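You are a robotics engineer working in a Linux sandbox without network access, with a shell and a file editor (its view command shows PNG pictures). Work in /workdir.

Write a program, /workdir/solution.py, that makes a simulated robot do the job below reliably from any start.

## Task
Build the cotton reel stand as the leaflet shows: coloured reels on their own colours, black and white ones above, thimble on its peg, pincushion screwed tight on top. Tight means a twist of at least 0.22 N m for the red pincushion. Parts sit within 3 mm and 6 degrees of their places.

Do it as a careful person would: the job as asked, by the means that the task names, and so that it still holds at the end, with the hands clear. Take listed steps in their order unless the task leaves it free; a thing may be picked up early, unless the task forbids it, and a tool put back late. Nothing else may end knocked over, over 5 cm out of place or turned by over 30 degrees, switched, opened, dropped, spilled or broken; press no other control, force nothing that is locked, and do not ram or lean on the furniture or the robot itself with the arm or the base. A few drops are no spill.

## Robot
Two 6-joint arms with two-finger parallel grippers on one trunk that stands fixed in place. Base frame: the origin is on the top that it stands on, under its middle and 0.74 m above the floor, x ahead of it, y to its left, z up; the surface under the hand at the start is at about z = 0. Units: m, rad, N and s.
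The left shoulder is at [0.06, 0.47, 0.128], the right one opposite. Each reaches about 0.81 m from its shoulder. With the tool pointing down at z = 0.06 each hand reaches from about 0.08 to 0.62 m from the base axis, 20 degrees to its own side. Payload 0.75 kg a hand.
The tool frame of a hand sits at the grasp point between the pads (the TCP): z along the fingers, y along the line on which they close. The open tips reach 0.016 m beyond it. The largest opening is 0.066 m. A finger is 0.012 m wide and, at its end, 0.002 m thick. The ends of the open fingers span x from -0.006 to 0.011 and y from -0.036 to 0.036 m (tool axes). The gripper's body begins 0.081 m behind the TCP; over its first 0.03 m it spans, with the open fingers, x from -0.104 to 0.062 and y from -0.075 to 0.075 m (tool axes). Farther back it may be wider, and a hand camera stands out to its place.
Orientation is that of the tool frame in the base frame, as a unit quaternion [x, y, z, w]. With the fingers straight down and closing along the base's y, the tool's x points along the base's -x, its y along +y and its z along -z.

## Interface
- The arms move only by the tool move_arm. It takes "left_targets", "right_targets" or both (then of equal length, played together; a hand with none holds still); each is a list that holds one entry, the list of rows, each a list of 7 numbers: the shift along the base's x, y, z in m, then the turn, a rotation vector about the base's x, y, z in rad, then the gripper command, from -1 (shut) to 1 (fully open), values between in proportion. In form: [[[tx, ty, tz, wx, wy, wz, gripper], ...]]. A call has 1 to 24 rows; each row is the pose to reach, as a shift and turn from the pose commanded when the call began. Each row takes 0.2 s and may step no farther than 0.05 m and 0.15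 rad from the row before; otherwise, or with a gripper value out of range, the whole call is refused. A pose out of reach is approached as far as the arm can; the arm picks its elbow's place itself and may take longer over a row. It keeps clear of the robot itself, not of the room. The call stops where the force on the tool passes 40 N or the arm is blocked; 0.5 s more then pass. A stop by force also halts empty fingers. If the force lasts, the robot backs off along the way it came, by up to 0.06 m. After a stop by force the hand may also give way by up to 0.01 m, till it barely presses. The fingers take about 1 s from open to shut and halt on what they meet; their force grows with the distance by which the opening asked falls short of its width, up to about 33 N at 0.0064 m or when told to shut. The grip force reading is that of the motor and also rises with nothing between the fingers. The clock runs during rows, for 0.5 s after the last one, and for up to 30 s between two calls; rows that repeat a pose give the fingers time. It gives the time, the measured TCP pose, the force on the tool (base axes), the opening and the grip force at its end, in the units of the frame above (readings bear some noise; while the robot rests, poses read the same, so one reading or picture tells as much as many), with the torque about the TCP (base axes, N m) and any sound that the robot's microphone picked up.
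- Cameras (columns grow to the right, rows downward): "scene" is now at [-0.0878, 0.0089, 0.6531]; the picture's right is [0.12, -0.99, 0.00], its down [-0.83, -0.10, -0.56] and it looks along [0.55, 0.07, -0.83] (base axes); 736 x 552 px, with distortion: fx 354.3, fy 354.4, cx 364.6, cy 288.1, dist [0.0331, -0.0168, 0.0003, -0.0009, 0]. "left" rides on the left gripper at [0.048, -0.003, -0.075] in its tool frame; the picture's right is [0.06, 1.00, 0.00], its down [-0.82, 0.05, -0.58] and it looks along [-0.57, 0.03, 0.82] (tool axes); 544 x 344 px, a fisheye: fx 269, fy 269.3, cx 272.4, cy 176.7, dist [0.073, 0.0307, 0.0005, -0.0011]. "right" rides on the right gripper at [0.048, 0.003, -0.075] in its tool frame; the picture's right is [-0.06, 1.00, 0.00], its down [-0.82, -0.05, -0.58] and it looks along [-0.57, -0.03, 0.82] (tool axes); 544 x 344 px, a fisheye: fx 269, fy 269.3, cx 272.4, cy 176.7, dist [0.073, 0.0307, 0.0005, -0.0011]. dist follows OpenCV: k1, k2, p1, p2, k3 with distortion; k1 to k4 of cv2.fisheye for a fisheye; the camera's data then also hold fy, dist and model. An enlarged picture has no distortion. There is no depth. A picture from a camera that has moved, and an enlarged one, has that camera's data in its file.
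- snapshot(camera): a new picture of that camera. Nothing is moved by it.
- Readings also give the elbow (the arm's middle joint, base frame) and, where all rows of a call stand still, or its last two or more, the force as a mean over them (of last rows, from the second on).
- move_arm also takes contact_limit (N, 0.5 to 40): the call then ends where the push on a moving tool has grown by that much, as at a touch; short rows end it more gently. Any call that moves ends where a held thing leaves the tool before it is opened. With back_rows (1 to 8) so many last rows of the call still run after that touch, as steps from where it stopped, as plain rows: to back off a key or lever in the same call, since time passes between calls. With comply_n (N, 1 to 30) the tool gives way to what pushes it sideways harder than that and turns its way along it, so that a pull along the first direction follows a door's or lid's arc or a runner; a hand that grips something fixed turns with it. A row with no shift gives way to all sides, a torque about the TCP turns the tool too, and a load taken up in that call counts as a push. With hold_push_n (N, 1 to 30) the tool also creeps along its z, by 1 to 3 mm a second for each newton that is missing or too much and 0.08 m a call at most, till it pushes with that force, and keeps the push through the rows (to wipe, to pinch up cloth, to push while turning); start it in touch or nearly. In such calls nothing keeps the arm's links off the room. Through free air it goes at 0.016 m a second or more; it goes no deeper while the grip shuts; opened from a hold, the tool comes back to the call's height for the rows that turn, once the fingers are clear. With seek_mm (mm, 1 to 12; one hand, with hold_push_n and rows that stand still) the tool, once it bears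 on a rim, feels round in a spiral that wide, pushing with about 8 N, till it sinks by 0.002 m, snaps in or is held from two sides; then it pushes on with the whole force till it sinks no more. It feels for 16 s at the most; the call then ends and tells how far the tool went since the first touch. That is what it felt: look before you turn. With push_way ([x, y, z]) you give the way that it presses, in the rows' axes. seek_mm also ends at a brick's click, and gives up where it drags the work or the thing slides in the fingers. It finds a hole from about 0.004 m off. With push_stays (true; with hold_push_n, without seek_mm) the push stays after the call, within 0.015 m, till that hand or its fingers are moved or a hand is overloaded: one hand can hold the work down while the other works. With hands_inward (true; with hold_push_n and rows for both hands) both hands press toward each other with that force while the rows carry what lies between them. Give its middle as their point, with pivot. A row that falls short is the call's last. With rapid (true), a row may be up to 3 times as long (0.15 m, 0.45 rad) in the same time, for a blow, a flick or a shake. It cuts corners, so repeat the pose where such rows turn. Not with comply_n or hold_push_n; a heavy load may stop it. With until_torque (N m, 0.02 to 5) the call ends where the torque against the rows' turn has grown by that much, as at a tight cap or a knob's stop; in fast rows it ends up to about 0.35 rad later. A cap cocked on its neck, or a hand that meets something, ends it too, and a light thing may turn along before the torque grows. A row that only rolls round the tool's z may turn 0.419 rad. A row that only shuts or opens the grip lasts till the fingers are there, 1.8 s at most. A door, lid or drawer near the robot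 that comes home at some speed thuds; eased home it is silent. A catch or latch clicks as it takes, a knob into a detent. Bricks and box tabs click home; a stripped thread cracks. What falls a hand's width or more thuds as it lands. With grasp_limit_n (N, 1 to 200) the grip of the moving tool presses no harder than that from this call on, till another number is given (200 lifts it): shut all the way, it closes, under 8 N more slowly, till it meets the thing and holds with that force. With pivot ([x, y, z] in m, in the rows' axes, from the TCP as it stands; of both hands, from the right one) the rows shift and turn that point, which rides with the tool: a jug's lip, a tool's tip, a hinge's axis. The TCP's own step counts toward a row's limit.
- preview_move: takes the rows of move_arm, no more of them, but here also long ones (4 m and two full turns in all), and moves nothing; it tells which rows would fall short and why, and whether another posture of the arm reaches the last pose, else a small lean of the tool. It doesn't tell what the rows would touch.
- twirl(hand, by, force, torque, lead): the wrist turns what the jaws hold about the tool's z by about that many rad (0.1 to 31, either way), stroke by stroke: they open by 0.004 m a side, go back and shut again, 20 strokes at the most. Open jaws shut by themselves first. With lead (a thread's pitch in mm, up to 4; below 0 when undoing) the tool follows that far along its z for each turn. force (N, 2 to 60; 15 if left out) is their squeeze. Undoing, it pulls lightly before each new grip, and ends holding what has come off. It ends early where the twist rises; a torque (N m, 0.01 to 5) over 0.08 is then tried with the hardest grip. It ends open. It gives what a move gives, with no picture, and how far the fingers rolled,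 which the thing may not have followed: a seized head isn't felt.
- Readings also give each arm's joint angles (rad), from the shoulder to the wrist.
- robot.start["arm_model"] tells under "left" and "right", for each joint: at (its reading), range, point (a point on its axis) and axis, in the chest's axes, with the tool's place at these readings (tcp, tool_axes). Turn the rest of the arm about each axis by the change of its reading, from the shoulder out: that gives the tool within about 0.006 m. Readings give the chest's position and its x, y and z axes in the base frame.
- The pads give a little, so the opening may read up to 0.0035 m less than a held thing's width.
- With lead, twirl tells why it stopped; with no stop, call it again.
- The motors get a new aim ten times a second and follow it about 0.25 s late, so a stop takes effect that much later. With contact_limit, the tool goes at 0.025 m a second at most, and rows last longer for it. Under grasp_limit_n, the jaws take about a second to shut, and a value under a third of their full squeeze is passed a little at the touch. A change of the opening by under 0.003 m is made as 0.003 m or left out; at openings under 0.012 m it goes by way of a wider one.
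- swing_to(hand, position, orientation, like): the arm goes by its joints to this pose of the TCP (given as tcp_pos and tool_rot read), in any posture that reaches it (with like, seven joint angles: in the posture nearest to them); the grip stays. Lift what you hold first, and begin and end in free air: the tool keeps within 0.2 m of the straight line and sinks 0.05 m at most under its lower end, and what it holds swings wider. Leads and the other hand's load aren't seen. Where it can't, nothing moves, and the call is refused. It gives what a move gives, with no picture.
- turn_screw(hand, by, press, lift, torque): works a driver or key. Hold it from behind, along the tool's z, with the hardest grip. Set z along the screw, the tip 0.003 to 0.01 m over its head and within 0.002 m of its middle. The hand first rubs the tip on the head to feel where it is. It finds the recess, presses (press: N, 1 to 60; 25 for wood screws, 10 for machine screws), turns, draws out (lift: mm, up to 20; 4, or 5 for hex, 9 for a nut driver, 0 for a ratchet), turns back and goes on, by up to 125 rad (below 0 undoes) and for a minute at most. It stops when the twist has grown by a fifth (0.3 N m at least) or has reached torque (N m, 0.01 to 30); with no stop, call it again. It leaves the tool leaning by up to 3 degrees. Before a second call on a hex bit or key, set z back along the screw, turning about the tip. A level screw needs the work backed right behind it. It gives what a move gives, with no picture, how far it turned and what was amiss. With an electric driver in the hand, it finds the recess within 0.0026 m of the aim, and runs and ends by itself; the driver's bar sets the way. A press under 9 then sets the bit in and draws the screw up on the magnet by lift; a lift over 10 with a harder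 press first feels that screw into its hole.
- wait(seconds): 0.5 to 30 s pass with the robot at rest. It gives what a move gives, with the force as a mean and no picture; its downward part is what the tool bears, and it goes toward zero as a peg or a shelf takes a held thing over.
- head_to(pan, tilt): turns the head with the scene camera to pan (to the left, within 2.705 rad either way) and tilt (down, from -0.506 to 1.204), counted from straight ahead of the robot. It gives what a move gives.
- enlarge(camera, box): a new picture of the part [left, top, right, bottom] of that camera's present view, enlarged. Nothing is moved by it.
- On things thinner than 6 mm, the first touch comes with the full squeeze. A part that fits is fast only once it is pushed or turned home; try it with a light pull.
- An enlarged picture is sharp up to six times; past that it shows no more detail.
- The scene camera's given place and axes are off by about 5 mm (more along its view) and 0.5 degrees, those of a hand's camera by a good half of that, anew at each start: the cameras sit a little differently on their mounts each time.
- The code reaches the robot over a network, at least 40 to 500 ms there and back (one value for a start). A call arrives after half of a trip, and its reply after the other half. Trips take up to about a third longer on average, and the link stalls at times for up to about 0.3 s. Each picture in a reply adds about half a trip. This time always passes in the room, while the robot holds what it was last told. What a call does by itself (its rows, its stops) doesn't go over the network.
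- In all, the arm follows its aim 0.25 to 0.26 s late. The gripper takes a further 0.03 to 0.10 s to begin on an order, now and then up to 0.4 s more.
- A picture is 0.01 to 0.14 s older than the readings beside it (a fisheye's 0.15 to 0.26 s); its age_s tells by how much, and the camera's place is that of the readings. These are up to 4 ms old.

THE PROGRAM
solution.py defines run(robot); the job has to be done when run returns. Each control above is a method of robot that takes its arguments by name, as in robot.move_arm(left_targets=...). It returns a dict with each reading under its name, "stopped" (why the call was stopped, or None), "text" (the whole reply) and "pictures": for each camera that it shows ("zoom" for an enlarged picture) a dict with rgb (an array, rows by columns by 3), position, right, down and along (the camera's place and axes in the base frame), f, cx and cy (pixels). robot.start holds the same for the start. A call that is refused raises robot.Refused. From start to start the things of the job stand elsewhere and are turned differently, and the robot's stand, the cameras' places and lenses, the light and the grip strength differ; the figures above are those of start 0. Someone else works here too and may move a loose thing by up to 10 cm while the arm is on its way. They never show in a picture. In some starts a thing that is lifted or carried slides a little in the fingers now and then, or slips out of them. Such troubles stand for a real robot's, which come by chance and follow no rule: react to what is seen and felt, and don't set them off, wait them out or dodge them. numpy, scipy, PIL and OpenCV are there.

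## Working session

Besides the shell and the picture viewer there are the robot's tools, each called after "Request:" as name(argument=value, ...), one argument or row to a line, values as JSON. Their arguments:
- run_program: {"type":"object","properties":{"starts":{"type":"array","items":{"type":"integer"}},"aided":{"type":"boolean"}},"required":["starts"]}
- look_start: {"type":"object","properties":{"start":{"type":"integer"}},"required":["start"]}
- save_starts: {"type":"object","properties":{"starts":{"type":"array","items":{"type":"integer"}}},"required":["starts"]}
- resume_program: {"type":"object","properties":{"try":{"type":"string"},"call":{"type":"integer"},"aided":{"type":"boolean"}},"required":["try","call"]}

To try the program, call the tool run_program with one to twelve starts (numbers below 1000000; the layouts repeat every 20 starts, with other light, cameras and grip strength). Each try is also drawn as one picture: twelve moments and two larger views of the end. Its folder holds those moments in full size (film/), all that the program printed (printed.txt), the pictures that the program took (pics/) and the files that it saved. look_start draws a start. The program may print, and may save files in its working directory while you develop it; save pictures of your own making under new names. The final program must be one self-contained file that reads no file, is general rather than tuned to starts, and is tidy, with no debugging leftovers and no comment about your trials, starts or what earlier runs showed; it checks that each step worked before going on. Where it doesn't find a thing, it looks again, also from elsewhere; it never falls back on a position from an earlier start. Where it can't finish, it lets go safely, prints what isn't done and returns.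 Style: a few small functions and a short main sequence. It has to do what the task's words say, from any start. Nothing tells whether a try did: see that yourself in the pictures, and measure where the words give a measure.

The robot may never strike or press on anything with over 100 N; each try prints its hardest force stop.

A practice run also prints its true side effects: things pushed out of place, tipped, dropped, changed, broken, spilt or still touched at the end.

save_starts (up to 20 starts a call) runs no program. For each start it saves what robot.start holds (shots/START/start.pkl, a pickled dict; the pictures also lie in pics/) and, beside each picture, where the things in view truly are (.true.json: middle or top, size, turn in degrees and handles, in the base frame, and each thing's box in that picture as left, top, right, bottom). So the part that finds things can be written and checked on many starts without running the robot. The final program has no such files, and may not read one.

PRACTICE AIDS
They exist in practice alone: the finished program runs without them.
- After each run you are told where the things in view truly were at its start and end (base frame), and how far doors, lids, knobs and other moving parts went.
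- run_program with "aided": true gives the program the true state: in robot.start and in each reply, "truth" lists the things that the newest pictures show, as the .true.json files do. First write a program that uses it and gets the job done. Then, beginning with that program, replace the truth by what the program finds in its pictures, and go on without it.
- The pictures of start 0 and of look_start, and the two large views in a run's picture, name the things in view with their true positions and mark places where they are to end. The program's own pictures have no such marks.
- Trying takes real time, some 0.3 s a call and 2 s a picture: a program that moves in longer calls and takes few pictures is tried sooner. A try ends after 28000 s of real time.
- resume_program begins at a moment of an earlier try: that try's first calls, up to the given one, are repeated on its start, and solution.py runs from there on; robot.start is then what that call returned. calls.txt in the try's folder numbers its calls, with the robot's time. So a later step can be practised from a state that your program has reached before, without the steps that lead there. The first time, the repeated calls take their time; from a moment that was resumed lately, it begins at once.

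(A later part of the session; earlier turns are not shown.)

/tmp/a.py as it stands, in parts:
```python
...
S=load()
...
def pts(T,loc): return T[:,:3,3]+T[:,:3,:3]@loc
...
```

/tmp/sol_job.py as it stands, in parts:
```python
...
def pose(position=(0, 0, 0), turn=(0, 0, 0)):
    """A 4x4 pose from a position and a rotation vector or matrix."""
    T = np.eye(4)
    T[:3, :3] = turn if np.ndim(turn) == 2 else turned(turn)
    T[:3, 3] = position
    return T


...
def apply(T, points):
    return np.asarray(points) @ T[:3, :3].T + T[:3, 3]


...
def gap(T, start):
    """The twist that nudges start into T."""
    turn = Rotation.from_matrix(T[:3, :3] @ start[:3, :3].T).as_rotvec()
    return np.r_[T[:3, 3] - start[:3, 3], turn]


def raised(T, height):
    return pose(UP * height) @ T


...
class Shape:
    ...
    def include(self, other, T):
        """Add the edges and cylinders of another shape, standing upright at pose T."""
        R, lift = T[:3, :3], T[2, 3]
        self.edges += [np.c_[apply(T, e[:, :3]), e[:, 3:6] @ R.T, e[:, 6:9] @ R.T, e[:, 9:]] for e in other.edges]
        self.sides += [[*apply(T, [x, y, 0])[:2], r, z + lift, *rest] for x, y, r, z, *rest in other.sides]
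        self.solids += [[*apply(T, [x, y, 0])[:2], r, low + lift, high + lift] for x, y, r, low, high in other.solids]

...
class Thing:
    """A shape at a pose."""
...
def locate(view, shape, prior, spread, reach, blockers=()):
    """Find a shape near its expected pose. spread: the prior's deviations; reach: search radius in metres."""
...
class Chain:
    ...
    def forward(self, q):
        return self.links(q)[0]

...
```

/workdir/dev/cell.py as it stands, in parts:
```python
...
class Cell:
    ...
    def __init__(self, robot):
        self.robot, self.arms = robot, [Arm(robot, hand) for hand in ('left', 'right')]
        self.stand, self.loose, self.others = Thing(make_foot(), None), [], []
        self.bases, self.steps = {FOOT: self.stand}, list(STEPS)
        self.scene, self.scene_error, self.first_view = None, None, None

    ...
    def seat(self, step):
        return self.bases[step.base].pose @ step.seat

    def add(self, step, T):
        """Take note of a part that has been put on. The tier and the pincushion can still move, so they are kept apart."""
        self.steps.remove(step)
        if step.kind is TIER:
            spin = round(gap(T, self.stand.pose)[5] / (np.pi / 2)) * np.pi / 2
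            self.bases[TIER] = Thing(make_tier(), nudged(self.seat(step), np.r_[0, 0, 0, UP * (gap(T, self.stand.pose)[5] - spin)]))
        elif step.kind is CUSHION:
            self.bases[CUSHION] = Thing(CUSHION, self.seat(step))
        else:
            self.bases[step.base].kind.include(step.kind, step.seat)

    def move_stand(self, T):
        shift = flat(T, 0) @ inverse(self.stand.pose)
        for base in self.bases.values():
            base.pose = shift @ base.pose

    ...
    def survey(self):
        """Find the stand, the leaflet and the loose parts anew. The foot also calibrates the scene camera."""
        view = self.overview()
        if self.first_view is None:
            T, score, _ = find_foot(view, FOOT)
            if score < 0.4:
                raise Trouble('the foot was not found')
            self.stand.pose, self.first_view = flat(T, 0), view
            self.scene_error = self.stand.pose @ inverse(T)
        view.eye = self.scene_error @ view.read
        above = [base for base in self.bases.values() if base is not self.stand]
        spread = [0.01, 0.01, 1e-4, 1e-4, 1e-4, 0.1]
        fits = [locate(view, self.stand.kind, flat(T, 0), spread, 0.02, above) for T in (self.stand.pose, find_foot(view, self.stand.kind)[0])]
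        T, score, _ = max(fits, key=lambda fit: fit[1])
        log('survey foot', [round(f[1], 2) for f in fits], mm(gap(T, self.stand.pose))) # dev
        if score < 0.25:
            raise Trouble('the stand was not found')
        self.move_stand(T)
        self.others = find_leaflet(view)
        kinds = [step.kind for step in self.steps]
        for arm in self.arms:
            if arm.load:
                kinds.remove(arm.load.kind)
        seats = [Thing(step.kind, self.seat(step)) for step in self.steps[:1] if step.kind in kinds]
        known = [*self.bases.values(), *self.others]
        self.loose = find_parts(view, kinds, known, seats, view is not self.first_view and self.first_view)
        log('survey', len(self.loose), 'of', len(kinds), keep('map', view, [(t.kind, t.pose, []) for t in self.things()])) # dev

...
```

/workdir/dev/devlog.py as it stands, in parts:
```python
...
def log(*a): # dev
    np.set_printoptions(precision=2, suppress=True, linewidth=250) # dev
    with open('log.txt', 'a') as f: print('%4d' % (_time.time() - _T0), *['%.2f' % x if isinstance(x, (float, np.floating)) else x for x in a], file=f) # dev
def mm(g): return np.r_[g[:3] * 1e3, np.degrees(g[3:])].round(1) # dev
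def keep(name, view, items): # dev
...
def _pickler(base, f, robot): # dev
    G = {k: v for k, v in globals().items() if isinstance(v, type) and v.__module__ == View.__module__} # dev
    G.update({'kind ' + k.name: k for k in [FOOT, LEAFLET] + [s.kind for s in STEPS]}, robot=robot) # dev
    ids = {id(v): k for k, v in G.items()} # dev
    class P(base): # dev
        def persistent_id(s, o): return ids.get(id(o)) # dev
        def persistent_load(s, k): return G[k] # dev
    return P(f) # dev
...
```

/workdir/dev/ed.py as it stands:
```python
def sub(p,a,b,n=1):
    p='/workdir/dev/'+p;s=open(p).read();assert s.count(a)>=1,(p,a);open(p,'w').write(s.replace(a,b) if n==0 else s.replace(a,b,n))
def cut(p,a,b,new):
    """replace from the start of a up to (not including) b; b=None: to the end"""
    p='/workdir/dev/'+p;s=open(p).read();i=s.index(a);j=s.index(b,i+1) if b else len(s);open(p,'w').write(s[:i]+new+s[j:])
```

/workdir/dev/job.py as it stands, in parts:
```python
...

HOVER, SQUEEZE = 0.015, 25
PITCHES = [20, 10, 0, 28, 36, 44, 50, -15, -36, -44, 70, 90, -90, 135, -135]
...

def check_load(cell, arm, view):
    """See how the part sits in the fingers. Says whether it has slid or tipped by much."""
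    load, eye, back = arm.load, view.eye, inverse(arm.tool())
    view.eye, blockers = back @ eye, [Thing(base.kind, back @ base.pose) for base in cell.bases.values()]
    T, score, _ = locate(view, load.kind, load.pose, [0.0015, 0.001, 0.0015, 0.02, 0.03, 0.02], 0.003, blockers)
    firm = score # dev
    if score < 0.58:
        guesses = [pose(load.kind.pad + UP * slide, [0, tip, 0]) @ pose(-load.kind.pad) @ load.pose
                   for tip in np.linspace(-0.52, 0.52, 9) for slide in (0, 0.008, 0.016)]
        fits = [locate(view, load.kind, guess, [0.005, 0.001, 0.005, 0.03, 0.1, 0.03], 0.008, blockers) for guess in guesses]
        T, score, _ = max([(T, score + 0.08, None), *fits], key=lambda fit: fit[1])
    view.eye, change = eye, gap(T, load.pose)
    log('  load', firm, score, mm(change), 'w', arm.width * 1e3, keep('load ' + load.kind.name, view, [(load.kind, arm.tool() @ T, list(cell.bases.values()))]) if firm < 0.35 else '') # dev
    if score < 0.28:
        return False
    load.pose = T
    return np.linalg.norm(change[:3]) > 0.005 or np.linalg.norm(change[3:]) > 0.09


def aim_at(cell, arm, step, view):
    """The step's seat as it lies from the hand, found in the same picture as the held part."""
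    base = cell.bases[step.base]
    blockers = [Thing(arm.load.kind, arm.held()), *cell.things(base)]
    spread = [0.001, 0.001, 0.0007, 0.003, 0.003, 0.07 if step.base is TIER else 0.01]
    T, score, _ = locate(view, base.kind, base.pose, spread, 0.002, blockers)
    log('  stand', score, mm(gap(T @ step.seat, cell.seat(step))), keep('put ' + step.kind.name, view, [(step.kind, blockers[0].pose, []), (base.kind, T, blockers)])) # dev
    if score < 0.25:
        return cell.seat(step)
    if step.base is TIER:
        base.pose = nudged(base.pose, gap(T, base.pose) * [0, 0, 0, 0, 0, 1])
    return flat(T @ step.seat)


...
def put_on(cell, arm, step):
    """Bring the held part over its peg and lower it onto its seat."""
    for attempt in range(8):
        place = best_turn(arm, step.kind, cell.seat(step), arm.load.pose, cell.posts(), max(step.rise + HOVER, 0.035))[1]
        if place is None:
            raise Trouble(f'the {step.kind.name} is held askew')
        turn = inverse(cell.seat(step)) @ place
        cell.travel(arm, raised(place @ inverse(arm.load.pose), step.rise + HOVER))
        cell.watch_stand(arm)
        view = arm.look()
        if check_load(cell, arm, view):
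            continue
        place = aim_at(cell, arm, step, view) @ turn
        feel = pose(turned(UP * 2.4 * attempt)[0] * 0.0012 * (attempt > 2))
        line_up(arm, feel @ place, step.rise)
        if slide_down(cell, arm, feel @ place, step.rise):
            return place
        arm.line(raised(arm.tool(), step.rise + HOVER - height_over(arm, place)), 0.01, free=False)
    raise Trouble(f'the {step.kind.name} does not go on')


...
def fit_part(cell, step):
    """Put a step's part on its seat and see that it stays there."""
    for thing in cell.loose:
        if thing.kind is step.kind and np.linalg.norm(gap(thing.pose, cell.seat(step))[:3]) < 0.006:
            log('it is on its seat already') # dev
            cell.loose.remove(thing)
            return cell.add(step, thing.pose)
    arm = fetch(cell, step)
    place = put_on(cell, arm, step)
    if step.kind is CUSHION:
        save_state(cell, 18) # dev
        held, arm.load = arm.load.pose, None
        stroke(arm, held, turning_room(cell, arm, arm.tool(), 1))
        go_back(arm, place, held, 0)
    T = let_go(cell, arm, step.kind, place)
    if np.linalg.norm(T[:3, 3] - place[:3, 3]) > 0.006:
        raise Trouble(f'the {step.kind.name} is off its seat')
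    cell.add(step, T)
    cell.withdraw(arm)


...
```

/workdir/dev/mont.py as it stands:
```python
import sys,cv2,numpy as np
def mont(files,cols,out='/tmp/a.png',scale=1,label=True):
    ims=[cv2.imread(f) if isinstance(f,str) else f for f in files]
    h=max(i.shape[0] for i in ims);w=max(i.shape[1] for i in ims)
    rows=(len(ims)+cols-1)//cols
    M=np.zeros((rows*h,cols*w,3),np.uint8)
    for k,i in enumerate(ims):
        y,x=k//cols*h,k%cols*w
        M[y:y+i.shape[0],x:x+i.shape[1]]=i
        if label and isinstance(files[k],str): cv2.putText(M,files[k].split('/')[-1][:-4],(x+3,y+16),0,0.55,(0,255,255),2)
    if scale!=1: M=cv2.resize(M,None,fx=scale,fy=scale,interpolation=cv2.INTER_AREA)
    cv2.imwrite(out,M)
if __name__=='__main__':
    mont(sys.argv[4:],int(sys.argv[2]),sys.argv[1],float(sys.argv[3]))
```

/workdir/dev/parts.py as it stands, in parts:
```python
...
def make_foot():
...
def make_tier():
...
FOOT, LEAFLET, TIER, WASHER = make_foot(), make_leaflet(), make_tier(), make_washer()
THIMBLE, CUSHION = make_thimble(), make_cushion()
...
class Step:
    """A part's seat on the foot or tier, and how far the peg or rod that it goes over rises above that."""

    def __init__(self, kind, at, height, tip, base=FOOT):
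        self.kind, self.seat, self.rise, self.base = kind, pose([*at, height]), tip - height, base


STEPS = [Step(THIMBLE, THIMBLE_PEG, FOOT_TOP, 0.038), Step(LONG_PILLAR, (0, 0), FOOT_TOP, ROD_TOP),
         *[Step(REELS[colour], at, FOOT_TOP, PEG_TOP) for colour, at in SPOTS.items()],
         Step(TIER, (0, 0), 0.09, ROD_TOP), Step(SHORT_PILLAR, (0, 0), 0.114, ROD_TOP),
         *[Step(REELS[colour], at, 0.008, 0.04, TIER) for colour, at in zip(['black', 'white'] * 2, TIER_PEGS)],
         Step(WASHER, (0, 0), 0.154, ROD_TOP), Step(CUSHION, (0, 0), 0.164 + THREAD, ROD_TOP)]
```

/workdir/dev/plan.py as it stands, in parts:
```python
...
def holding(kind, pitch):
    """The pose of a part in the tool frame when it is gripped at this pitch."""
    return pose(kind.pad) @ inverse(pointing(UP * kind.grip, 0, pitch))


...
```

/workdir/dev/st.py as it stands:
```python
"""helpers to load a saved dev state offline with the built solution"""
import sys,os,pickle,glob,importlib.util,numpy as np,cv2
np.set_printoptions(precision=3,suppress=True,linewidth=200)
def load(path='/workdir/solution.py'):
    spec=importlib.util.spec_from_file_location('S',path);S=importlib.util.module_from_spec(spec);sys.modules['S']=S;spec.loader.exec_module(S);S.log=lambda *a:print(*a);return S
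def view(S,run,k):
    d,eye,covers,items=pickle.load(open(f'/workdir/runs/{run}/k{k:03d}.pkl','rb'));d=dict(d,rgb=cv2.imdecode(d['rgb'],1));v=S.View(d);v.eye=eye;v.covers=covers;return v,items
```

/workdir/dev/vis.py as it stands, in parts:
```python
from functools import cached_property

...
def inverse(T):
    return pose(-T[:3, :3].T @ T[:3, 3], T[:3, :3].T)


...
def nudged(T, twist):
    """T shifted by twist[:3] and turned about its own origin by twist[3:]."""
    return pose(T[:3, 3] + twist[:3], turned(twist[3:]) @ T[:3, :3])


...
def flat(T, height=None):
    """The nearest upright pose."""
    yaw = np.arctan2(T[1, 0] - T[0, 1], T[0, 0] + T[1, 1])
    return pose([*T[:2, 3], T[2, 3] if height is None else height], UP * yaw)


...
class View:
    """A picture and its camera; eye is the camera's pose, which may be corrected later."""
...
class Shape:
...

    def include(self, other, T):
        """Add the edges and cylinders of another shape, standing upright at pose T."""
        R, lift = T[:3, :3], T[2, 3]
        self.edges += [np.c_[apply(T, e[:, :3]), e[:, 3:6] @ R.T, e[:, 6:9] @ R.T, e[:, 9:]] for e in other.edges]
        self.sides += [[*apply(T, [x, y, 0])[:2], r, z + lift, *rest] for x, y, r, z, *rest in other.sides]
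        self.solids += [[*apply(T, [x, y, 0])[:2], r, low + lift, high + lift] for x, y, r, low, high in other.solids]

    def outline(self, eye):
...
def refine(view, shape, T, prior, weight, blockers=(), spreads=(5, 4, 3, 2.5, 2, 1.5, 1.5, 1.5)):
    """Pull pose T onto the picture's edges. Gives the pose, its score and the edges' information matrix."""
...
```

```bash
cd /workdir && cat >> /tmp/a.py <<'E'
print('====')
rows=[]
for T in bad:
    c=S.apply(T,[0,0,-.065])
    rows.append((T[2,3],T[0,3],T[1,3],np.hypot(T[0,3],T[1,3]),*c,np.hypot(*c[:2]),np.hypot(*S.apply(T,[-.13,0,-.165])[:2])))
for r in sorted(rows): print(np.round(np.array(r)*1e3).astype(int))
E
python3 /tmp/a.py | sed -n '/====/,$p'
```

```text
====
[ 30  50 -59  77  47 -50  94  69 179]
[ 30  60  77  97  33 102  83 107  97]
[ 30  70 -67  97  65 -74  94  98 134]
[ 30  70 -44  83  66 -45  95  80 189]
[ 30  70   2  70 102  20  83 104  59]
[ 30  70 105 127  52  75  85  92 147]
[ 30  80 -22  83  98  -9  91  99  65]
[ 30  80  15  81  96  46  85 106  69]
[ 30  90 -30  95  95 -19  94  96 131]
[ 30  90   6  90  84   0  94  84 186]
[ 30  90  39  98  84  48  94  97 151]
[ 30 100 -47 111  81 -40  92  91 183]
[ 30 100 -30 104  82 -46  90  94 145]
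[ 30 100  -2 100  90 -25  90  94 134]
[ 30 110 -50 121  87 -32  88  93 161]
[ 30 110  33 115  83  29  89  88 165]
[ 30 120  -7 120  94 -38  81 101 120]
[100  40 -38  55  34 -29 164  45 156]
[100  40 -36  54  43 -35 165  55 112]
[100  40 -32  51  43 -32 165  53  94]
[100  50 -57  76  54 -39 162  67 137]
[100  50   8  51  46   3 165  46 156]
[100  50  25  56  65  27 163  71  39]
[100  50  41  65  59  43 164  73  55]
[100  50  47  68  30  71 157  77  74]
[100  60   8  61  31  20 157  37  94]
[100  60  13  61  48  45 156  66  70]
[100  60  25  65  52  62 153  81  64]
[100  60  29  67  37  64 150  74  66]
[100  60  64  88  29  56 157  63 117]
[100  70  20  73  48  36 159  61 111]
[100  80   2  80  52 -17 155  54 101]
[100  80  17  82  53  39 155  66  96]
[200  50 -14  52  37  14 257  39  80]
[200  50  25  56  18  51 250  54  54]
[200  70 -62  93  31 -48 250  57  90]
```

```bash
cd /workdir && cat >> /tmp/a.py <<'E'
print('####')
low=lambda T:T[T[:,2,3]<.05]
def d2(T,p):
    return np.min([np.linalg.norm(pts(T,np.array([p[2],s*p[3],p[4]]))-[p[0],0,p[1]],axis=1) for s in(-1,1)],axis=0)
def f(p): 
    r=d2(low(Tb),p).max(); return np.maximum(r-d2(low(Tok),p),0).sum()
r=de(f,[(-.06,.05),(-.1,.1),(-.02,.02),(0,.04),(-.1,0)],seed=0,tol=1e-6,maxiter=300)
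print(r.x,r.fun);print(np.sort(d2(low(Tb),r.x))*1e3);print(np.sort(d2(low(Tok),r.x))[:20]*1e3)
for p in ([0,.04,0,.018,-.065],[0,0,0,.018,-.065],[-.02,.04,0,.018,-.065]):
    print(p,np.sort(d2(low(Tb),p))*1e3);print(np.sort(d2(low(Tok),p))[:12]*1e3)
E
python3 /tmp/a.py | sed -n '/####/,$p'
```

```text
####
[ 0.006 -0.044 -0.013  0.    -0.075] 0.009708546044691485
[167.422 170.345 170.441 171.028 171.342 171.692 172.226 172.595 172.729 173.126 173.484 173.912 174.1   175.612 175.918 175.918 175.918]
[170.326 173.758 174.442 175.437 175.918 175.918 176.854 177.331 177.687 177.848 177.876 177.905 178.05  178.351 178.643 178.83  179.146 179.572 180.293 180.367]
[0, 0.04, 0, 0.018, -0.065] [ 83.301  87.84   90.807  91.02   92.259  93.853  95.393  95.904  97.679  99.876 100.823 100.872 101.906 102.165 104.724 106.427 108.661]
[ 87.398  92.4    95.262  98.169  98.877  99.305 100.076 100.524 102.531 103.12  103.213 103.339]
[0, 0, 0, 0.018, -0.065] [113.51  117.042 117.073 117.933 118.939 119.185 122.511 122.991 123.45  124.501 124.533 124.909 124.966 126.758 128.632 129.264 129.919]
[116.55  120.346 122.739 124.108 124.439 124.83  125.1   125.442 125.496 126.72  128.271 128.291]
[-0.02, 0.04, 0, 0.018, -0.065] [ 92.4   103.12  106.743 107.272 107.881 108.253 109.384 110.958 111.177 111.43  112.31  116.606 117.581 119.61  121.691 122.151 126.189]
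[ 98.169 104.577 109.748 110.921 111.322 111.409 111.516 113.26  115.389 115.814 115.922 115.946]
```

```bash
cd /workdir; p(){ grep -B$2 -m1 "TROUBLE.*$3" runs/020_start$1/log.txt | grep -v -E "miss|watch" | cut -c1-120; echo; }; p 3 62 "does not go on"; p 14 6 "not gripped"; p 0 8 askew; p 2 8 askew
```

```text
 769   down [-0.  -1.4  1.7 -0.4  0.2 -0.2] [ 3.2 -3.2 10.6]
 771   load 0.70 0.70 [-0.1  0.2  0.5 -0.1 -0.1  0. ] w 29.30 
 771   seat [ 0.1 -1.8  0.2 -0.6  0.2 -0.2]
 777   check 0.72 [ 0.1 -1.3  0.5 -0.1  0.1 -0. ] open 56.00 k077
 778 == step 14 call 366
 779 pick black reel left 36
 784 sight black reel left 0.70 [-0.6  0.7 -1.2 -0.   0.1  0. ] k078
 787   at [-0.6  0.1 -1.2  0.2  0.   0.1] width 30.50 26.80
 799   load 0.62 0.62 [-2.7 -0.1  0.5 -0.2 -0.1  0.1] w 30.50 
 799   stand 0.49 [ 2.   2.6  1.  -0.   0.1 -2.7] k080
 803   over [-0.6 -0.1  1.4 -0.   0.4  0. ]
 810   down [-0.5 -2.8  4.2 -0.9 -0.2  0.1] [ 0.9 -3.2  3.6]
 822   down [ 0.4 -3.2  4.1 -1.1 -0.4  0.2] [ 0.2 -2.2  2.6]
 831   load 0.70 0.70 [ 0.2 -0.4  0.3 -0.1 -2.   0.1] w 30.50 
 831   seat [-0.4 -3.6  1.4 -3.  -1.3  0. ]
 838   check 0.72 [ 0.3 -3.7 -0.3 -0.3 -0.2  0. ] open 56.00 k081
 838 == step 15 call 389
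 839 pick white reel left 20
 841 sight white reel left 0.62 [ 0.1 -0.6 -0.4  0.   0.1 -0. ] k082
 845   at [ 0.3  1.7  0.1 -0.1  0.2  0.7] width 30.20 27.40
 854   load 0.59 0.59 [ 0.1 -0.9  0.5 -0.1 -0.1  0. ] w 30.20 
 855   stand 0.59 [-1.3  1.9  0.1  0.  -0.  -3.4] k084
 861   over [ 0.4 -0.3  3.8 -0.  -0.  -0.2]
 866   down [ 0.8 -1.4 14.9 -1.5 -0.6 -0. ] [ 1.9 -7.2  5.8]
 876   load 0.59 0.59 [ 0.  -0.2 -0.3  0.1  0.2 -0. ] w 30.20 
 877   stand 0.57 [ 0.8 -0.9 -0.2  0.  -0.   1.5] k086
 885   over [ 0.1 -0.7 -0.3  0.2 -0.1 -0.1]
 892   down [-0.5 -3.3 12.1 -1.1 -0.7 -0.3] [ 1.6 -8.2 11. ]
 905   load 0.34 0.57 [-1.7  0.3 -1.6 -0.2 -7.5  0.1] w 29.30 k088
 913   load 0.60 0.60 [-0.3 -0.1  0.5 -0.1 -0.   0. ] w 29.30 
 913   stand 0.62 [-0.2 -1.1 -0.3  0.  -0.   1.1] k090
 917   over [0.2 0.4 0.8 0.4 0.2 0.2]
 924   down [-0.9 -1.6 14.1 -1.6 -0.6  0.2] [ 0.5 -4.  10. ]
 935   load 0.59 0.59 [ 0.2  0.1 -0.4  0.1 -0.  -0. ] w 29.30 
 935   stand 0.61 [-0.5 -1.  -0.4  0.  -0.   1. ] k092
 940   over [-0.6 -0.2 -0.2  0.3  0.1  0.3]
 948   down [-1.5 -1.7 14.2 -1.2 -0.5  0. ] [ 1.2 -7.1 12.2]
 958   load 0.60 0.60 [-0.1 -0.  -0.1  0.1  0.  -0. ] w 29.30 
 959   stand 0.62 [-0.8 -0.5 -0.3  0.  -0.   0.2] k094
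 962   over [ 0.3  0.4 -0.5  0.5  0.1  0. ]
 969   down [-0.6 -1.2 14.7 -1.2 -0.4 -0.1] [ 2.1 -8.   8.6]
 978   load 0.59 0.59 [ 0.2 -0.  -0.2 -0.  -0.1  0. ] w 29.30 
 979   stand 0.59 [-0.6 -0.7 -0.3  0.  -0.   0.2] k096
 983   over [-0.4  0.5  1.7  0.2  0.2  0.3]
 988   down [-1.5 -1.7 14.7 -1.5 -0.5 -0. ] [ 0.6 -8.4 11.2]
 999   load 0.59 0.59 [-0.3 -0.1  0.4 -0.1 -0.   0. ] w 29.30 
1001   stand 0.61 [-1.  -0.3 -0.3  0.  -0.  -0.6] k098
1003   over [-0.2 -0.   1.1  0.2  0.2  0.1]
1009   down [-2.1 -1.3 14.4 -1.2 -0.6 -0.4] [ 2.8 -7.8  9. ]
1014 TROUBLE the white reel does not go on call 460

 567   seat [ 0.8  0.2 -0.6  0.2  0.  -0.3]
 575   check 0.70 [ 0.5  0.5 -1.1  0.1 -0.2 -0. ] open 56.00 k056
 576 == step 10 call 276
 576 pick tier right 10
 579 sight tier right 0.61 [ 0.7  0.7  0.8  0.  -0.  -0.1] k057
 584   at [-0.8 -0.1 -1.6  0.  -0.1  0.1] width 0.00 20.20
 584 TROUBLE the tier was not gripped call 282

 341   stand 0.69 [ 0.   0.4  0.1 -0.1  0.1  0. ] k035
 348   over [ 0.6  0.8  3.3  0.3 -0.1 -0.1]
 350   down [-0.6 -0.9  1.6  0.3 -0.3 -0. ] [5.4 5.  9.4]
 354   down [ 0.2  0.7 13.8  1.1 -0.8 -0. ] [ 0.1  0.2 10.8]
 366   load 0.34 0.75 [-2.9 -0.3  0.3  0.  -8.4 -0. ] w 29.30 k037
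 366 TROUBLE the teal reel is held askew call 182

 493  route 21 1
 508   load 0.50 0.58 [ 0.4  0.7 -0.7  0.  -0.2 -0. ] w 29.30 
 508   stand 0.56 [-1.5  0.4 -0.1  0.3 -0.1 -0.9] k052
 512   over [-0.7 -0.1  0.4  0.1  0.1 -0.2]
 516   down [ 2.7 -1.8 13.2 -0.6 -1.   0. ] [-0.6  9.6  7.5]
 531   load 0.27 0.36 [-1.5 -0.2 -5.3 -0.1  5.4  0.1] w 29.30 k054
 531 TROUBLE the red reel is held askew call 256
```

```bash
cd /workdir/runs/020_start3 && python3 ../../dev/mont.py /tmp/m.png 2 0.9 k080_*.jpg k084_*.jpg k094_*.jpg k098_*.jpg; awk '/== step 10 /,/== step 14 /' log.txt | grep -v -E "miss|watch" | cut -c1-110 | head -50
```

```text
 564 == step 10 call 279
 564 pick tier right 10
 568 sight tier right 0.63 [ 1.1 -1.6  0.4  0.1 -0.  -0.1] k062
 572   at [-1.2  0.2  0.6  0.4  0.2  0.3] width 25.90 26.90
 591   load 0.58 0.66 [-0.5  0.3 -0.5  0.7 -0.5 -0.2] w 25.90 
 591   stand 0.53 [-0.4 -0.6  0.   0.  -0.   0.4] k064
 600   over [-0.4 -0.5 -2.9 -1.1  0.3  0.1]
 603   down [-0.5 -0.9 -2.8 -0.   0.2  0.1] [ 7.  11.7  2.4]
 610   down [-0.9 -0.5  0.7  0.4 -0.1  0.4] [ 6.7 12.2  2.4]
 618   down [-0.4 -0.8 -0.2  0.4 -0.5  0.2] [5.4 7.9 4.2]
 626   down [-0.2 -0.9  2.   1.  -0.5  0.4] [4.9 9.2 3.7]
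 628   load 0.59 0.59 [-0.4 -0.   0.1 -0.   1.   0.1] w 25.90 
 628   seat [-0.1 -0.5  1.  -0.  -0.4  0.2]
 634   check 0.64 [-0.5  0.1  0.7  0.  -0.2 -1.3] open 51.00 k065
 634 == step 11 call 301
 635 pick short pillar right 20
 639 sight short pillar right 0.61 [ 1.8  2.   0.5 -0.   0.   0. ] k066
 642   at [-0.4 -1.1 -0.6  0.   0.2 -0.5] width 25.40 26.90
 653   load 0.67 0.67 [-0.1  0.3 -1.6 -0.3 -0.4  0.1] w 25.40 
 654   stand 0.51 [-1.2  0.2 -0.3  0.   0.1 -0.1] k068
 656   over [ 0.7  0.   2.  -0.4  0.1  0.3]
 658   down [ 0.5 -0.5 -3.2 -0.4  0.2  0.2] [4.6 7.  1.2]
 660   down [ 0.7 -0.8 -1.9 -0.1  0.1  0. ] [3.3 6.7 1.5]
 665   down [ 0.9 -0.5  2.1  0.4 -0.2  0.4] [ 1.3 -0.1  6.5]
 671   load 0.56 0.64 [ 0.3  0.1  0.7  0.1 -0.3 -0. ] w 24.70 
 671   seat [ 0.8 -0.5  0.3  0.6 -0.5  0.4]
 682   check 0.57 [ 0.7 -0.3  0.3  0.  -0.1  0. ] open 51.00 k069
 682 == step 12 call 321
 683 pick black reel right 20
 687 sight black reel right 0.54 [-1.9 -0.6 -1.   0.1 -0.1  0. ] k070
 692   at [ 0.8  0.4 -2.2  0.4 -0.3  0.3] width 30.50 27.30
 702   load 0.61 0.61 [-0.6  0.4  1.   0.1 -0.1 -0. ] w 30.50 
 702   stand 0.54 [-0.6 -1.   0.   0.  -0.  -0.4] k072
 706   over [-0.4  0.1  4.1  0.1 -0.1  0.2]
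 711   down [-0.7  0.2  5.9  0.4 -0.4  0.4] [0.6 1.7 1.9]
 719   down [-1.9 -0.6  2.9  0.1 -0.1  0.5] [-4.4 -4.6 -1.1]
 727   load 0.67 0.67 [-0.  -0.   0.2 -0.1 -0.1  0. ] w 30.50 
 727   seat [-0.8  0.5  1.1  0.3 -0.1  0.3]
 732   check 0.68 [-0.9  1.   0.2  0.1  0.2  0. ] open 56.00 k073
 732 == step 13 call 344
 733 pick white reel left 20
 738 sight white reel left 0.61 [-0.2  0.2 -1.   0.1  0.1 -0. ] k074
 742   at [-1.5 -0.3 -3.7 -0.1  0.  -0.3] width 29.30 27.00
 752   load 0.66 0.66 [-1.3  0.3  0.4 -0.1 -0.3  0.1] w 29.30 
 753   stand 0.59 [ 1.6 -0.4 -0.  -0.  -0.  -2.3] k076
 755   over [-0.6  0.1  3.1  0.2  0.1  0.3]
 760   down [-0.9 -0.2  0.6  0.2  0.3 -0.2] [-0.1 -0.9  2.2]
 769   down [-0.  -1.4  1.7 -0.4  0.2 -0.2] [ 3.2 -3.2 10.6]
 771   load 0.70 0.70 [-0.1  0.2  0.5 -0.1 -0.1  0. ] w 29.30 
 771   seat [ 0.1 -1.8  0.2 -0.6  0.2 -0.2]
```

View /tmp/m.png

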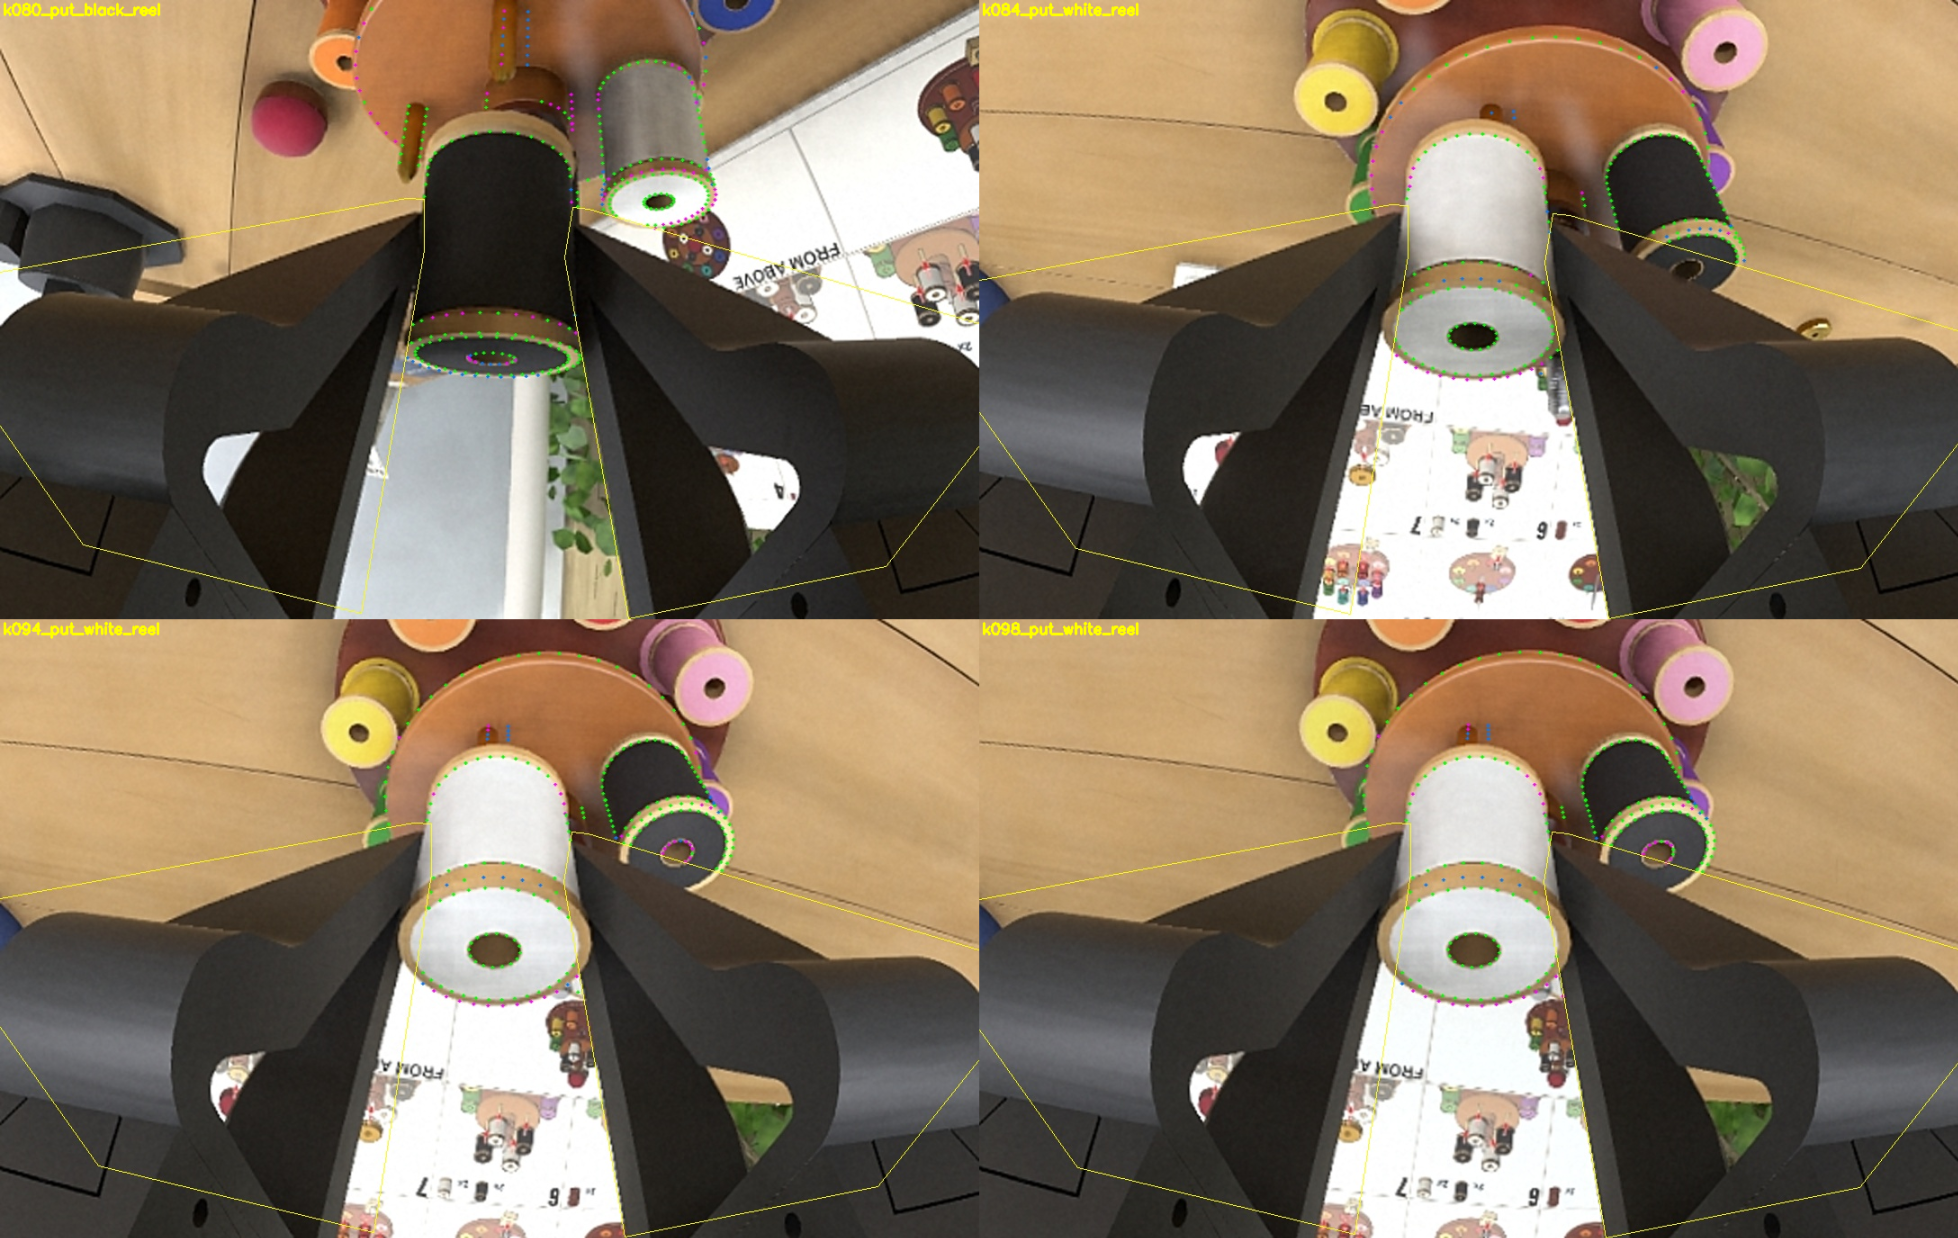

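```bash
cd /workdir && cat > dev/stats.py <<'E'
import sys,glob,re,collections
for run in sys.argv[1:]:
    tot=collections.defaultdict(list)
    for f in sorted(glob.glob(f'/workdir/runs/{run}_*/log.txt')):
        step=None;n=collections.Counter();prev=''
        for l in open(f):
            m=re.search(r'== step (\d+)',l)
            if m: step=int(m[1])%100
            if ' down [' in l and ' put down' not in l and ' over ' in prev: n[step]+=1
            if 'miss' not in l: prev=l
        for k,v in n.items(): tot[k].append((v,f.split('/')[-2].split('start')[1]))
    for k in sorted(tot): print(run,'step',k,'n',len(tot[k]),'retries',' '.join(f'{s}:{v}' for v,s in tot[k] if v>1))
E
python3 dev/stats.py 020
```

```text
020 step 0 n 11 retries 
020 step 1 n 11 retries 
020 step 2 n 11 retries 
020 step 3 n 11 retries 19:2
020 step 4 n 11 retries 0:2 3:2
020 step 5 n 11 retries 
020 step 6 n 11 retries 
020 step 7 n 11 retries 12:3
020 step 8 n 10 retries 15:2 2:2
020 step 9 n 10 retries 
020 step 10 n 9 retries 
020 step 11 n 9 retries 
020 step 12 n 9 retries 
020 step 13 n 9 retries 0:2 2:2 5:2
020 step 14 n 9 retries 4:10
020 step 15 n 9 retries 2:7 3:8
020 step 16 n 9 retries 
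020 step 17 n 9 retries 18:2
```

```bash
cd /workdir && cat > /tmp/t.py <<'E'
import sys;sys.path.insert(0,'/workdir/dev')
from st import *
import re
S=load()
kinds={k.name:k for k in [S.FOOT,S.LEAFLET]+[s.kind for s in S.STEPS]}
ims=[]
for s in (3,2,4,0,5):
    run=f'020_start{s}';step=None;row=[]
    for l in open(f'runs/{run}/log.txt'):
        m=re.search(r'== step (\d+)',l)
        if m: step=int(m[1])%100
        m=re.search(r' stand .*k(\d+)',l)
        if m and 12<=step<=15:
            v,items=view(S,run,int(m[1]));_,T,bl=items[1]
            foot=[p for n,p in bl if n=='foot'][0]
            tier=S.make_tier()
            for st in S.STEPS[12:step]:
                e,sd=list(tier.edges),list(tier.sides);tier.include(st.kind,st.seat);tier.edges,tier.sides=e,sd
            tier.include(S.SHORT_PILLAR,S.pose([0,0,.024]))
            P=S.raised(foot,.09)
            B=[S.Thing(kinds[n],p) for n,p in bl if n!='foot']
            T2,sc,inf=S.locate(v,tier,P,[.001,.001,.0007,.003,.003,.04],.002,B)
            y=lambda X:np.degrees(S.gap(X,foot)[5])
            row.append(f'{step}:{y(T):.1f}/{y(T2):.1f}({sc:.2f},{np.degrees(inf[5,5]**-.5):.1f})')
    print(s,*row)
E
python3 /tmp/t.py | cut -c1-700
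```

```text
3 12:-1.3/-1.2(0.54,0.5) 13:-3.6/-3.5(0.57,0.4) 14:-6.3/-3.2(0.55,0.4) 15:-9.7/-0.0(0.35,2707.3) 15:-8.2/-3.2(0.37,0.5) 15:-7.2/-0.3(0.43,1.3) 15:-6.2/-0.2(0.40,0.8) 15:-6.0/-0.1(0.42,0.8) 15:-5.8/0.1(0.41,0.8) 15:-6.4/-0.3(0.41,0.8) 15:-0.8/-0.3(0.49,0.3)
2 12:-0.7/-0.5(0.49,0.7) 13:-3.0/0.2(0.38,0.5) 13:-3.2/1.0(0.43,0.5) 14:-5.7/-0.6(0.46,0.6) 15:-8.5/-3.3(0.34,0.4) 15:-5.7/0.1(0.48,0.6) 15:-4.4/0.9(0.47,0.9) 15:-1.2/1.9(0.33,0.9) 15:-3.0/0.8(0.40,0.5) 15:-1.3/2.1(0.45,0.5) 15:0.9/0.2(0.28,1.7)
4 12:0.0/0.0(0.59,0.4) 13:-5.6/-0.8(0.47,0.8) 14:1.8/0.2(0.26,6.0) 14:2.2/0.1(0.27,3.0) 14:2.1/0.5(0.27,2.8) 14:0.4/3.6(0.50,0.5) 14:-1.3/2.0(0.52,0.4) 14:-3.2/-0.2(0.42,0.4) 14:-3.3/-0.5(0.42,0.5) 14:-3.8/-0.2(0.50,0.4) 14:-4.0/-0.1(0.51,0.4) 14:-3.4/0.3(0.50,0.4) 15:1.0/-2.2(0.41,0.6)
0 12:-1.0/-0.5(0.38,0.8) 13:-0.8/-0.4(0.45,1.1) 13:-0.4/-0.1(0.52,0.5) 14:0.5/0.3(0.62,0.3) 15:2.5/0.8(0.49,0.4)
5 12:0.0/0.5(0.43,1.3) 13:-0.7/-0.7(0.55,0.5) 13:-0.6/-0.8(0.56,0.4) 14:-1.0/-0.0(0.31,5012.4) 15:-2.5/0.4(0.31,2.9)
```

```bash
cd /workdir/dev && python3 - <<'E'
from ed import *
# --- tier: nominal pose, no edges of what stands on it
sub('vis.py','''    def include(self, other, T):
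        """Add the edges and cylinders of another shape, standing upright at pose T."""
        R, lift = T[:3, :3], T[2, 3]
        self.edges += [np.c_[apply(T, e[:, :3]), e[:, 3:6] @ R.T, e[:, 6:9] @ R.T, e[:, 9:]] for e in other.edges]
        self.sides += [[*apply(T, [x, y, 0])[:2], r, z + lift, *rest] for x, y, r, z, *rest in other.sides]
        self.solids += [[*apply(T, [x, y, 0])[:2], r, low + lift, high + lift] for x, y, r, low, high in other.solids]
''','''    def include(self, other, T, with_edges):
        """Add the cylinders of another shape that stands upright at pose T, and maybe its edges."""
        R, lift = T[:3, :3], T[2, 3]
        self.solids += [[*apply(T, [x, y, 0])[:2], r, low + lift, high + lift] for x, y, r, low, high in other.solids]
        if with_edges:
            self.edges += [np.c_[apply(T, e[:, :3]), e[:, 3:6] @ R.T, e[:, 6:9] @ R.T, e[:, 9:]] for e in other.edges]
            self.sides += [[*apply(T, [x, y, 0])[:2], r, z + lift, *rest] for x, y, r, z, *rest in other.sides]
''')
cut('cell.py','    def add(self, step, T):','    def move_stand','''    def add(self, step):
        """Take note of a part that has been put on. The tier and the pincushion can still move, so they are kept apart."""
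        self.steps.remove(step)
        if step.kind in (TIER, CUSHION):
            self.bases[step.kind] = Thing(copy.deepcopy(step.kind), self.seat(step))
        else:
            self.bases[step.base].kind.include(step.kind, step.seat, with_edges=step.base is FOOT)

''')
sub('cell.py','Thing(make_foot(), None)','Thing(copy.deepcopy(FOOT), None)')
sub('vis.py','from functools import','import copy\nfrom functools import')
sub('job.py','cell.add(step, thing.pose)','cell.add(step)')
sub('job.py','cell.add(step, T)','cell.add(step)')
sub('job.py','''    if score < 0.25:
        return cell.seat(step)
    if step.base is TIER:
        base.pose = nudged(base.pose, gap(T, base.pose) * [0, 0, 0, 0, 0, 1])
    return flat(T @ step.seat)''','''    return flat(T @ step.seat) if score > 0.25 else cell.seat(step)''')
sub('job.py','0.07 if step.base is TIER','0.035 if step.base is TIER')
sub('parts.py','''tip - height, base
''','''tip - height, base
        self.hover = max(self.rise + (0.028 if base is TIER else 0.015), 0.035)
''')
sub('parts.py','''and how far the peg or rod that it goes over rises above that."""''','''how far its peg or rod rises above that, and how high it waits to go on."""''')
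sub('job.py','max(step.rise + HOVER, 0.035)','step.hover',0)
sub('job.py','step.rise + HOVER','step.hover',0)
sub('job.py','HOVER, SQUEEZE = 0.015, 25','SQUEEZE = 25')
# --- in-hand search
cut('job.py','def check_load(','def aim_at(','''def find_slid(view, load, blockers):
    """The best fit of a held part, wherever it may have slid and tipped between the fingers."""
    weight, pad = np.diag(1 / np.square([0.004, 0.001, 0.004, 0.03, 0.12, 0.03])), load.kind.pad
    guesses = [pose(pad + [x, 0, z], [0, tip, 0]) @ pose(-pad) @ load.pose for tip in np.radians(range(-72, 73, 12))
               for x in np.arange(-0.016, 0.017, 0.004) for z in np.arange(-0.016, 0.025, 0.004)]
    for spreads, count in (((5,), 60), ((5, 4, 3), 10), ((4, 3, 2.5, 2, 1.5, 1.5, 1.5), 1)):
        fits = sorted((refine(view, load.kind, T, T, weight, blockers, spreads) for T in guesses), key=lambda fit: -fit[1])
        guesses = [fit[0] for fit in fits[:count]]
    return fits[0]


def check_load(cell, arm, view):
    """See how the part sits in the fingers. Says whether it has slid or tipped by much."""
    load, eye, back = arm.load, view.eye, inverse(arm.tool())
    view.eye, blockers = back @ eye, [Thing(base.kind, back @ base.pose) for base in cell.bases.values()]
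    T, score, _ = locate(view, load.kind, load.pose, [0.0015, 0.001, 0.0015, 0.02, 0.03, 0.02], 0.003, blockers)
    firm = score # dev
    if score < 0.58:
        T, score, _ = max((T, score + 0.08, None), find_slid(view, load, blockers), key=lambda fit: fit[1])
    view.eye, change = eye, gap(T, load.pose)
    log('  load', firm, score, mm(change), 'w', arm.width * 1e3, keep('load ' + load.kind.name, view, [(load.kind, arm.tool() @ T, list(cell.bases.values()))]) if firm < 0.45 else '') # dev
    if score < 0.28:
        return False
    load.pose = T
    return np.linalg.norm(change[:3]) > 0.005 or np.linalg.norm(change[3:]) > 0.09


''')
E
cd .. && python3 dev/build.py job && cat > dev/t_load.py <<'E'
import sys;sys.path.insert(0,'/workdir/dev')
from st import *
import re,time
S=load();os.makedirs('/tmp/tl',exist_ok=True);os.chdir('/tmp/tl')
kinds={k.name:k for k in [S.FOOT,S.LEAFLET]+[s.kind for s in S.STEPS]}
for f in sorted(glob.glob('/workdir/runs/020_*/log.txt')):
    run=f.split('/')[-2];s=int(run.split('start')[1]);st=pickle.load(open(f'/workdir/shots/{s}/start.pkl','rb'))
    class R: n=0
    with open(f'/workdir/runs/{run}/state00.pkl','rb') as g: c=S._pickler(pickle.Unpickler,g,R()).load()
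    for l in open(f):
        m=re.search(r' pick (.*) (left|right) (-?\d+)',l)
        if m: kind,hand,pitch=kinds[m[1]],m[2],int(m[3])
        m=re.search(r' load (\S+) (\S+) .*k(\d+)',l)
        if m and not(s==1 and int(m[3])>30):
            v,items=view(S,run,int(m[3]));a=c.arms[hand=='right'];z=a.calibration.state
            mount=S.inverse(a.chain.forward(np.array(st[hand+'_joint angles'])[S.JOINTS]))@S.View(st['pictures'][hand]).read@S.pose(z[:3],z[3:6])
            tool=v.eye@S.inverse(mount);back=S.inverse(tool);v.eye=mount
            B=[S.Thing(kinds[n],back@p) for n,p in items[0][2]]
            L=S.Thing(kind,S.holding(kind,np.radians(pitch)))
            t=time.time();T,sc,_=S.find_slid(v,L,B)
            print(run,m[3],kind.name,'old',m[1],m[2],'new %.2f'%sc,S.mm(S.gap(T,L.pose)),'vs old',S.mm(S.gap(T,back@items[0][1]))[[0,2,4]],'%.0fs'%(time.time()-t),S.keep('x',v,[(kind,T,B)]))
E
python3 dev/t_load.py | cut -c1-170
```

```text
built 1597 lines
020_start0 037 teal reel old 0.34 0.75 new 0.75 [-4.8 -0.5  1.2 -0.2 -8.3  0.1] vs old [ 0.1 -0.   0.1] 3s k001
020_start0 077 black reel old 0.00 0.38 new 0.28 [-2.8 -0.2 -0.4  0.3 -1.1 -0.1] vs old [-4.3  3.2 -5.5] 3s k002
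020_start1 021 thimble old 0.31 0.39 new 0.31 [ 1.5  0.9 21.7  1.1 11.2 -0.3] vs old [ 1.6 20.9 11. ] 2s k003
020_start1 026 thimble old 0.31 0.39 new 0.35 [-26.7   1.   24.8   1.3 -47.4   0.1] vs old [-25.2  25.8 -46.8] 2s k004
020_start12 047 pink reel old 0.11 0.20 new 0.55 [21.   0.8 12.6 -0.6 26.5  0.4] vs old [24.4 11.3 42.1] 3s k005
020_start12 050 pink reel old 0.07 0.19 new 0.32 [ 29.4   0.1 -19.5   0.1  57.7  -0.1] vs old [ 19.3 -27.1  34.7] 3s k006
020_start12 053 pink reel old 0.06 0.14 new 0.57 [-18.8   0.2 -21.3   0.4 -45.9   0. ] vs old [-18.6 -22.3 -45.9] 3s k007
020_start12 055 pink reel old 0.08 0.25 new 0.25 [18.1 -0.2 18.4  0.1  0.2 -0. ] vs old [ 11.1   2.3 -13.1] 3s k008
020_start15 053 red reel old 0.17 0.66 new 0.66 [ 6.8  0.6 -5.  -0.2 17.1  0.1] vs old [ 0. -0. -0.] 3s k009
020_start18 021 long pillar old 0.27 0.56 new 0.56 [ 8.2  2.3 -9.4  0.1 12.1 -0.1] vs old [-0.1  0.2  0.1] 3s k010
020_start18 092 pincushion old 0.33 0.52 new 0.53 [ 3.3  1.6 -3.3  1.3  8.6 -0.6] vs old [-0.6  0.4 -0.9] 3s k011
020_start19 034 green reel old 0.11 0.51 new 0.53 [ -9.4   0.2  -6.2   0.5 -35.9  -0. ] vs old [-2.2  0.  -2.8] 3s k012
020_start2 054 red reel old 0.27 0.36 new 0.41 [ 4.7  0.2 -4.8 -0.1  9.4  0.1] vs old [5.2 2.4 4.3] 3s k013
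020_start2 059 red reel old 0.15 0.67 new 0.67 [ 2.6  0.3 14.   0.2 -6.8 -0.1] vs old [ 0.1 -0.1  0.1] 3s k014
020_start2 083 white reel old 0.19 0.65 new 0.65 [ 0.3 -0.1 -3.2  0.7  9.1 -0.3] vs old [-0.1  0.  -0.2] 3s k015
020_start2 102 white reel old 0.14 0.61 new 0.60 [ -2.    0.3 -10.2   0.7   1.   -0.2] vs old [-0.  -0.  -0.1] 3s k016
020_start2 111 white reel old 0.10 0.64 new 0.64 [ 1.3  0.3  7.7  0.1 -4.8 -0. ] vs old [-0.  0. -0.] 4s k017
020_start3 028 yellow reel old 0.21 0.65 new 0.64 [-0.7 -0.9  1.1 -0.2 -2.1  0.1] vs old [ 0.  -0.1  0. ] 3s k018
020_start3 088 white reel old 0.34 0.57 new 0.58 [-3.1 -0.8 -0.4 -0.5 -7.4  0.1] vs old [ 0. -0. -0.] 3s k019
020_start4 073 white reel old 0.20 0.63 new 0.64 [ 6.4  0.8 -1.7  0.4 13.8 -0.2] vs old [ 0.  -0.1 -0.1] 3s k020
020_start4 079 black reel old 0.15 0.65 new 0.65 [ 5.4  1.1 21.  -0.2 -0.3  0.1] vs old [0.  0.  0.1] 3s k021
```

```bash
cd /tmp/tl && python3 /workdir/dev/mont.py /tmp/m.png 3 0.55 k002_x.jpg k004_x.jpg k005_x.jpg k006_x.jpg k007_x.jpg k013_x.jpg
```

```text
(no output)
```

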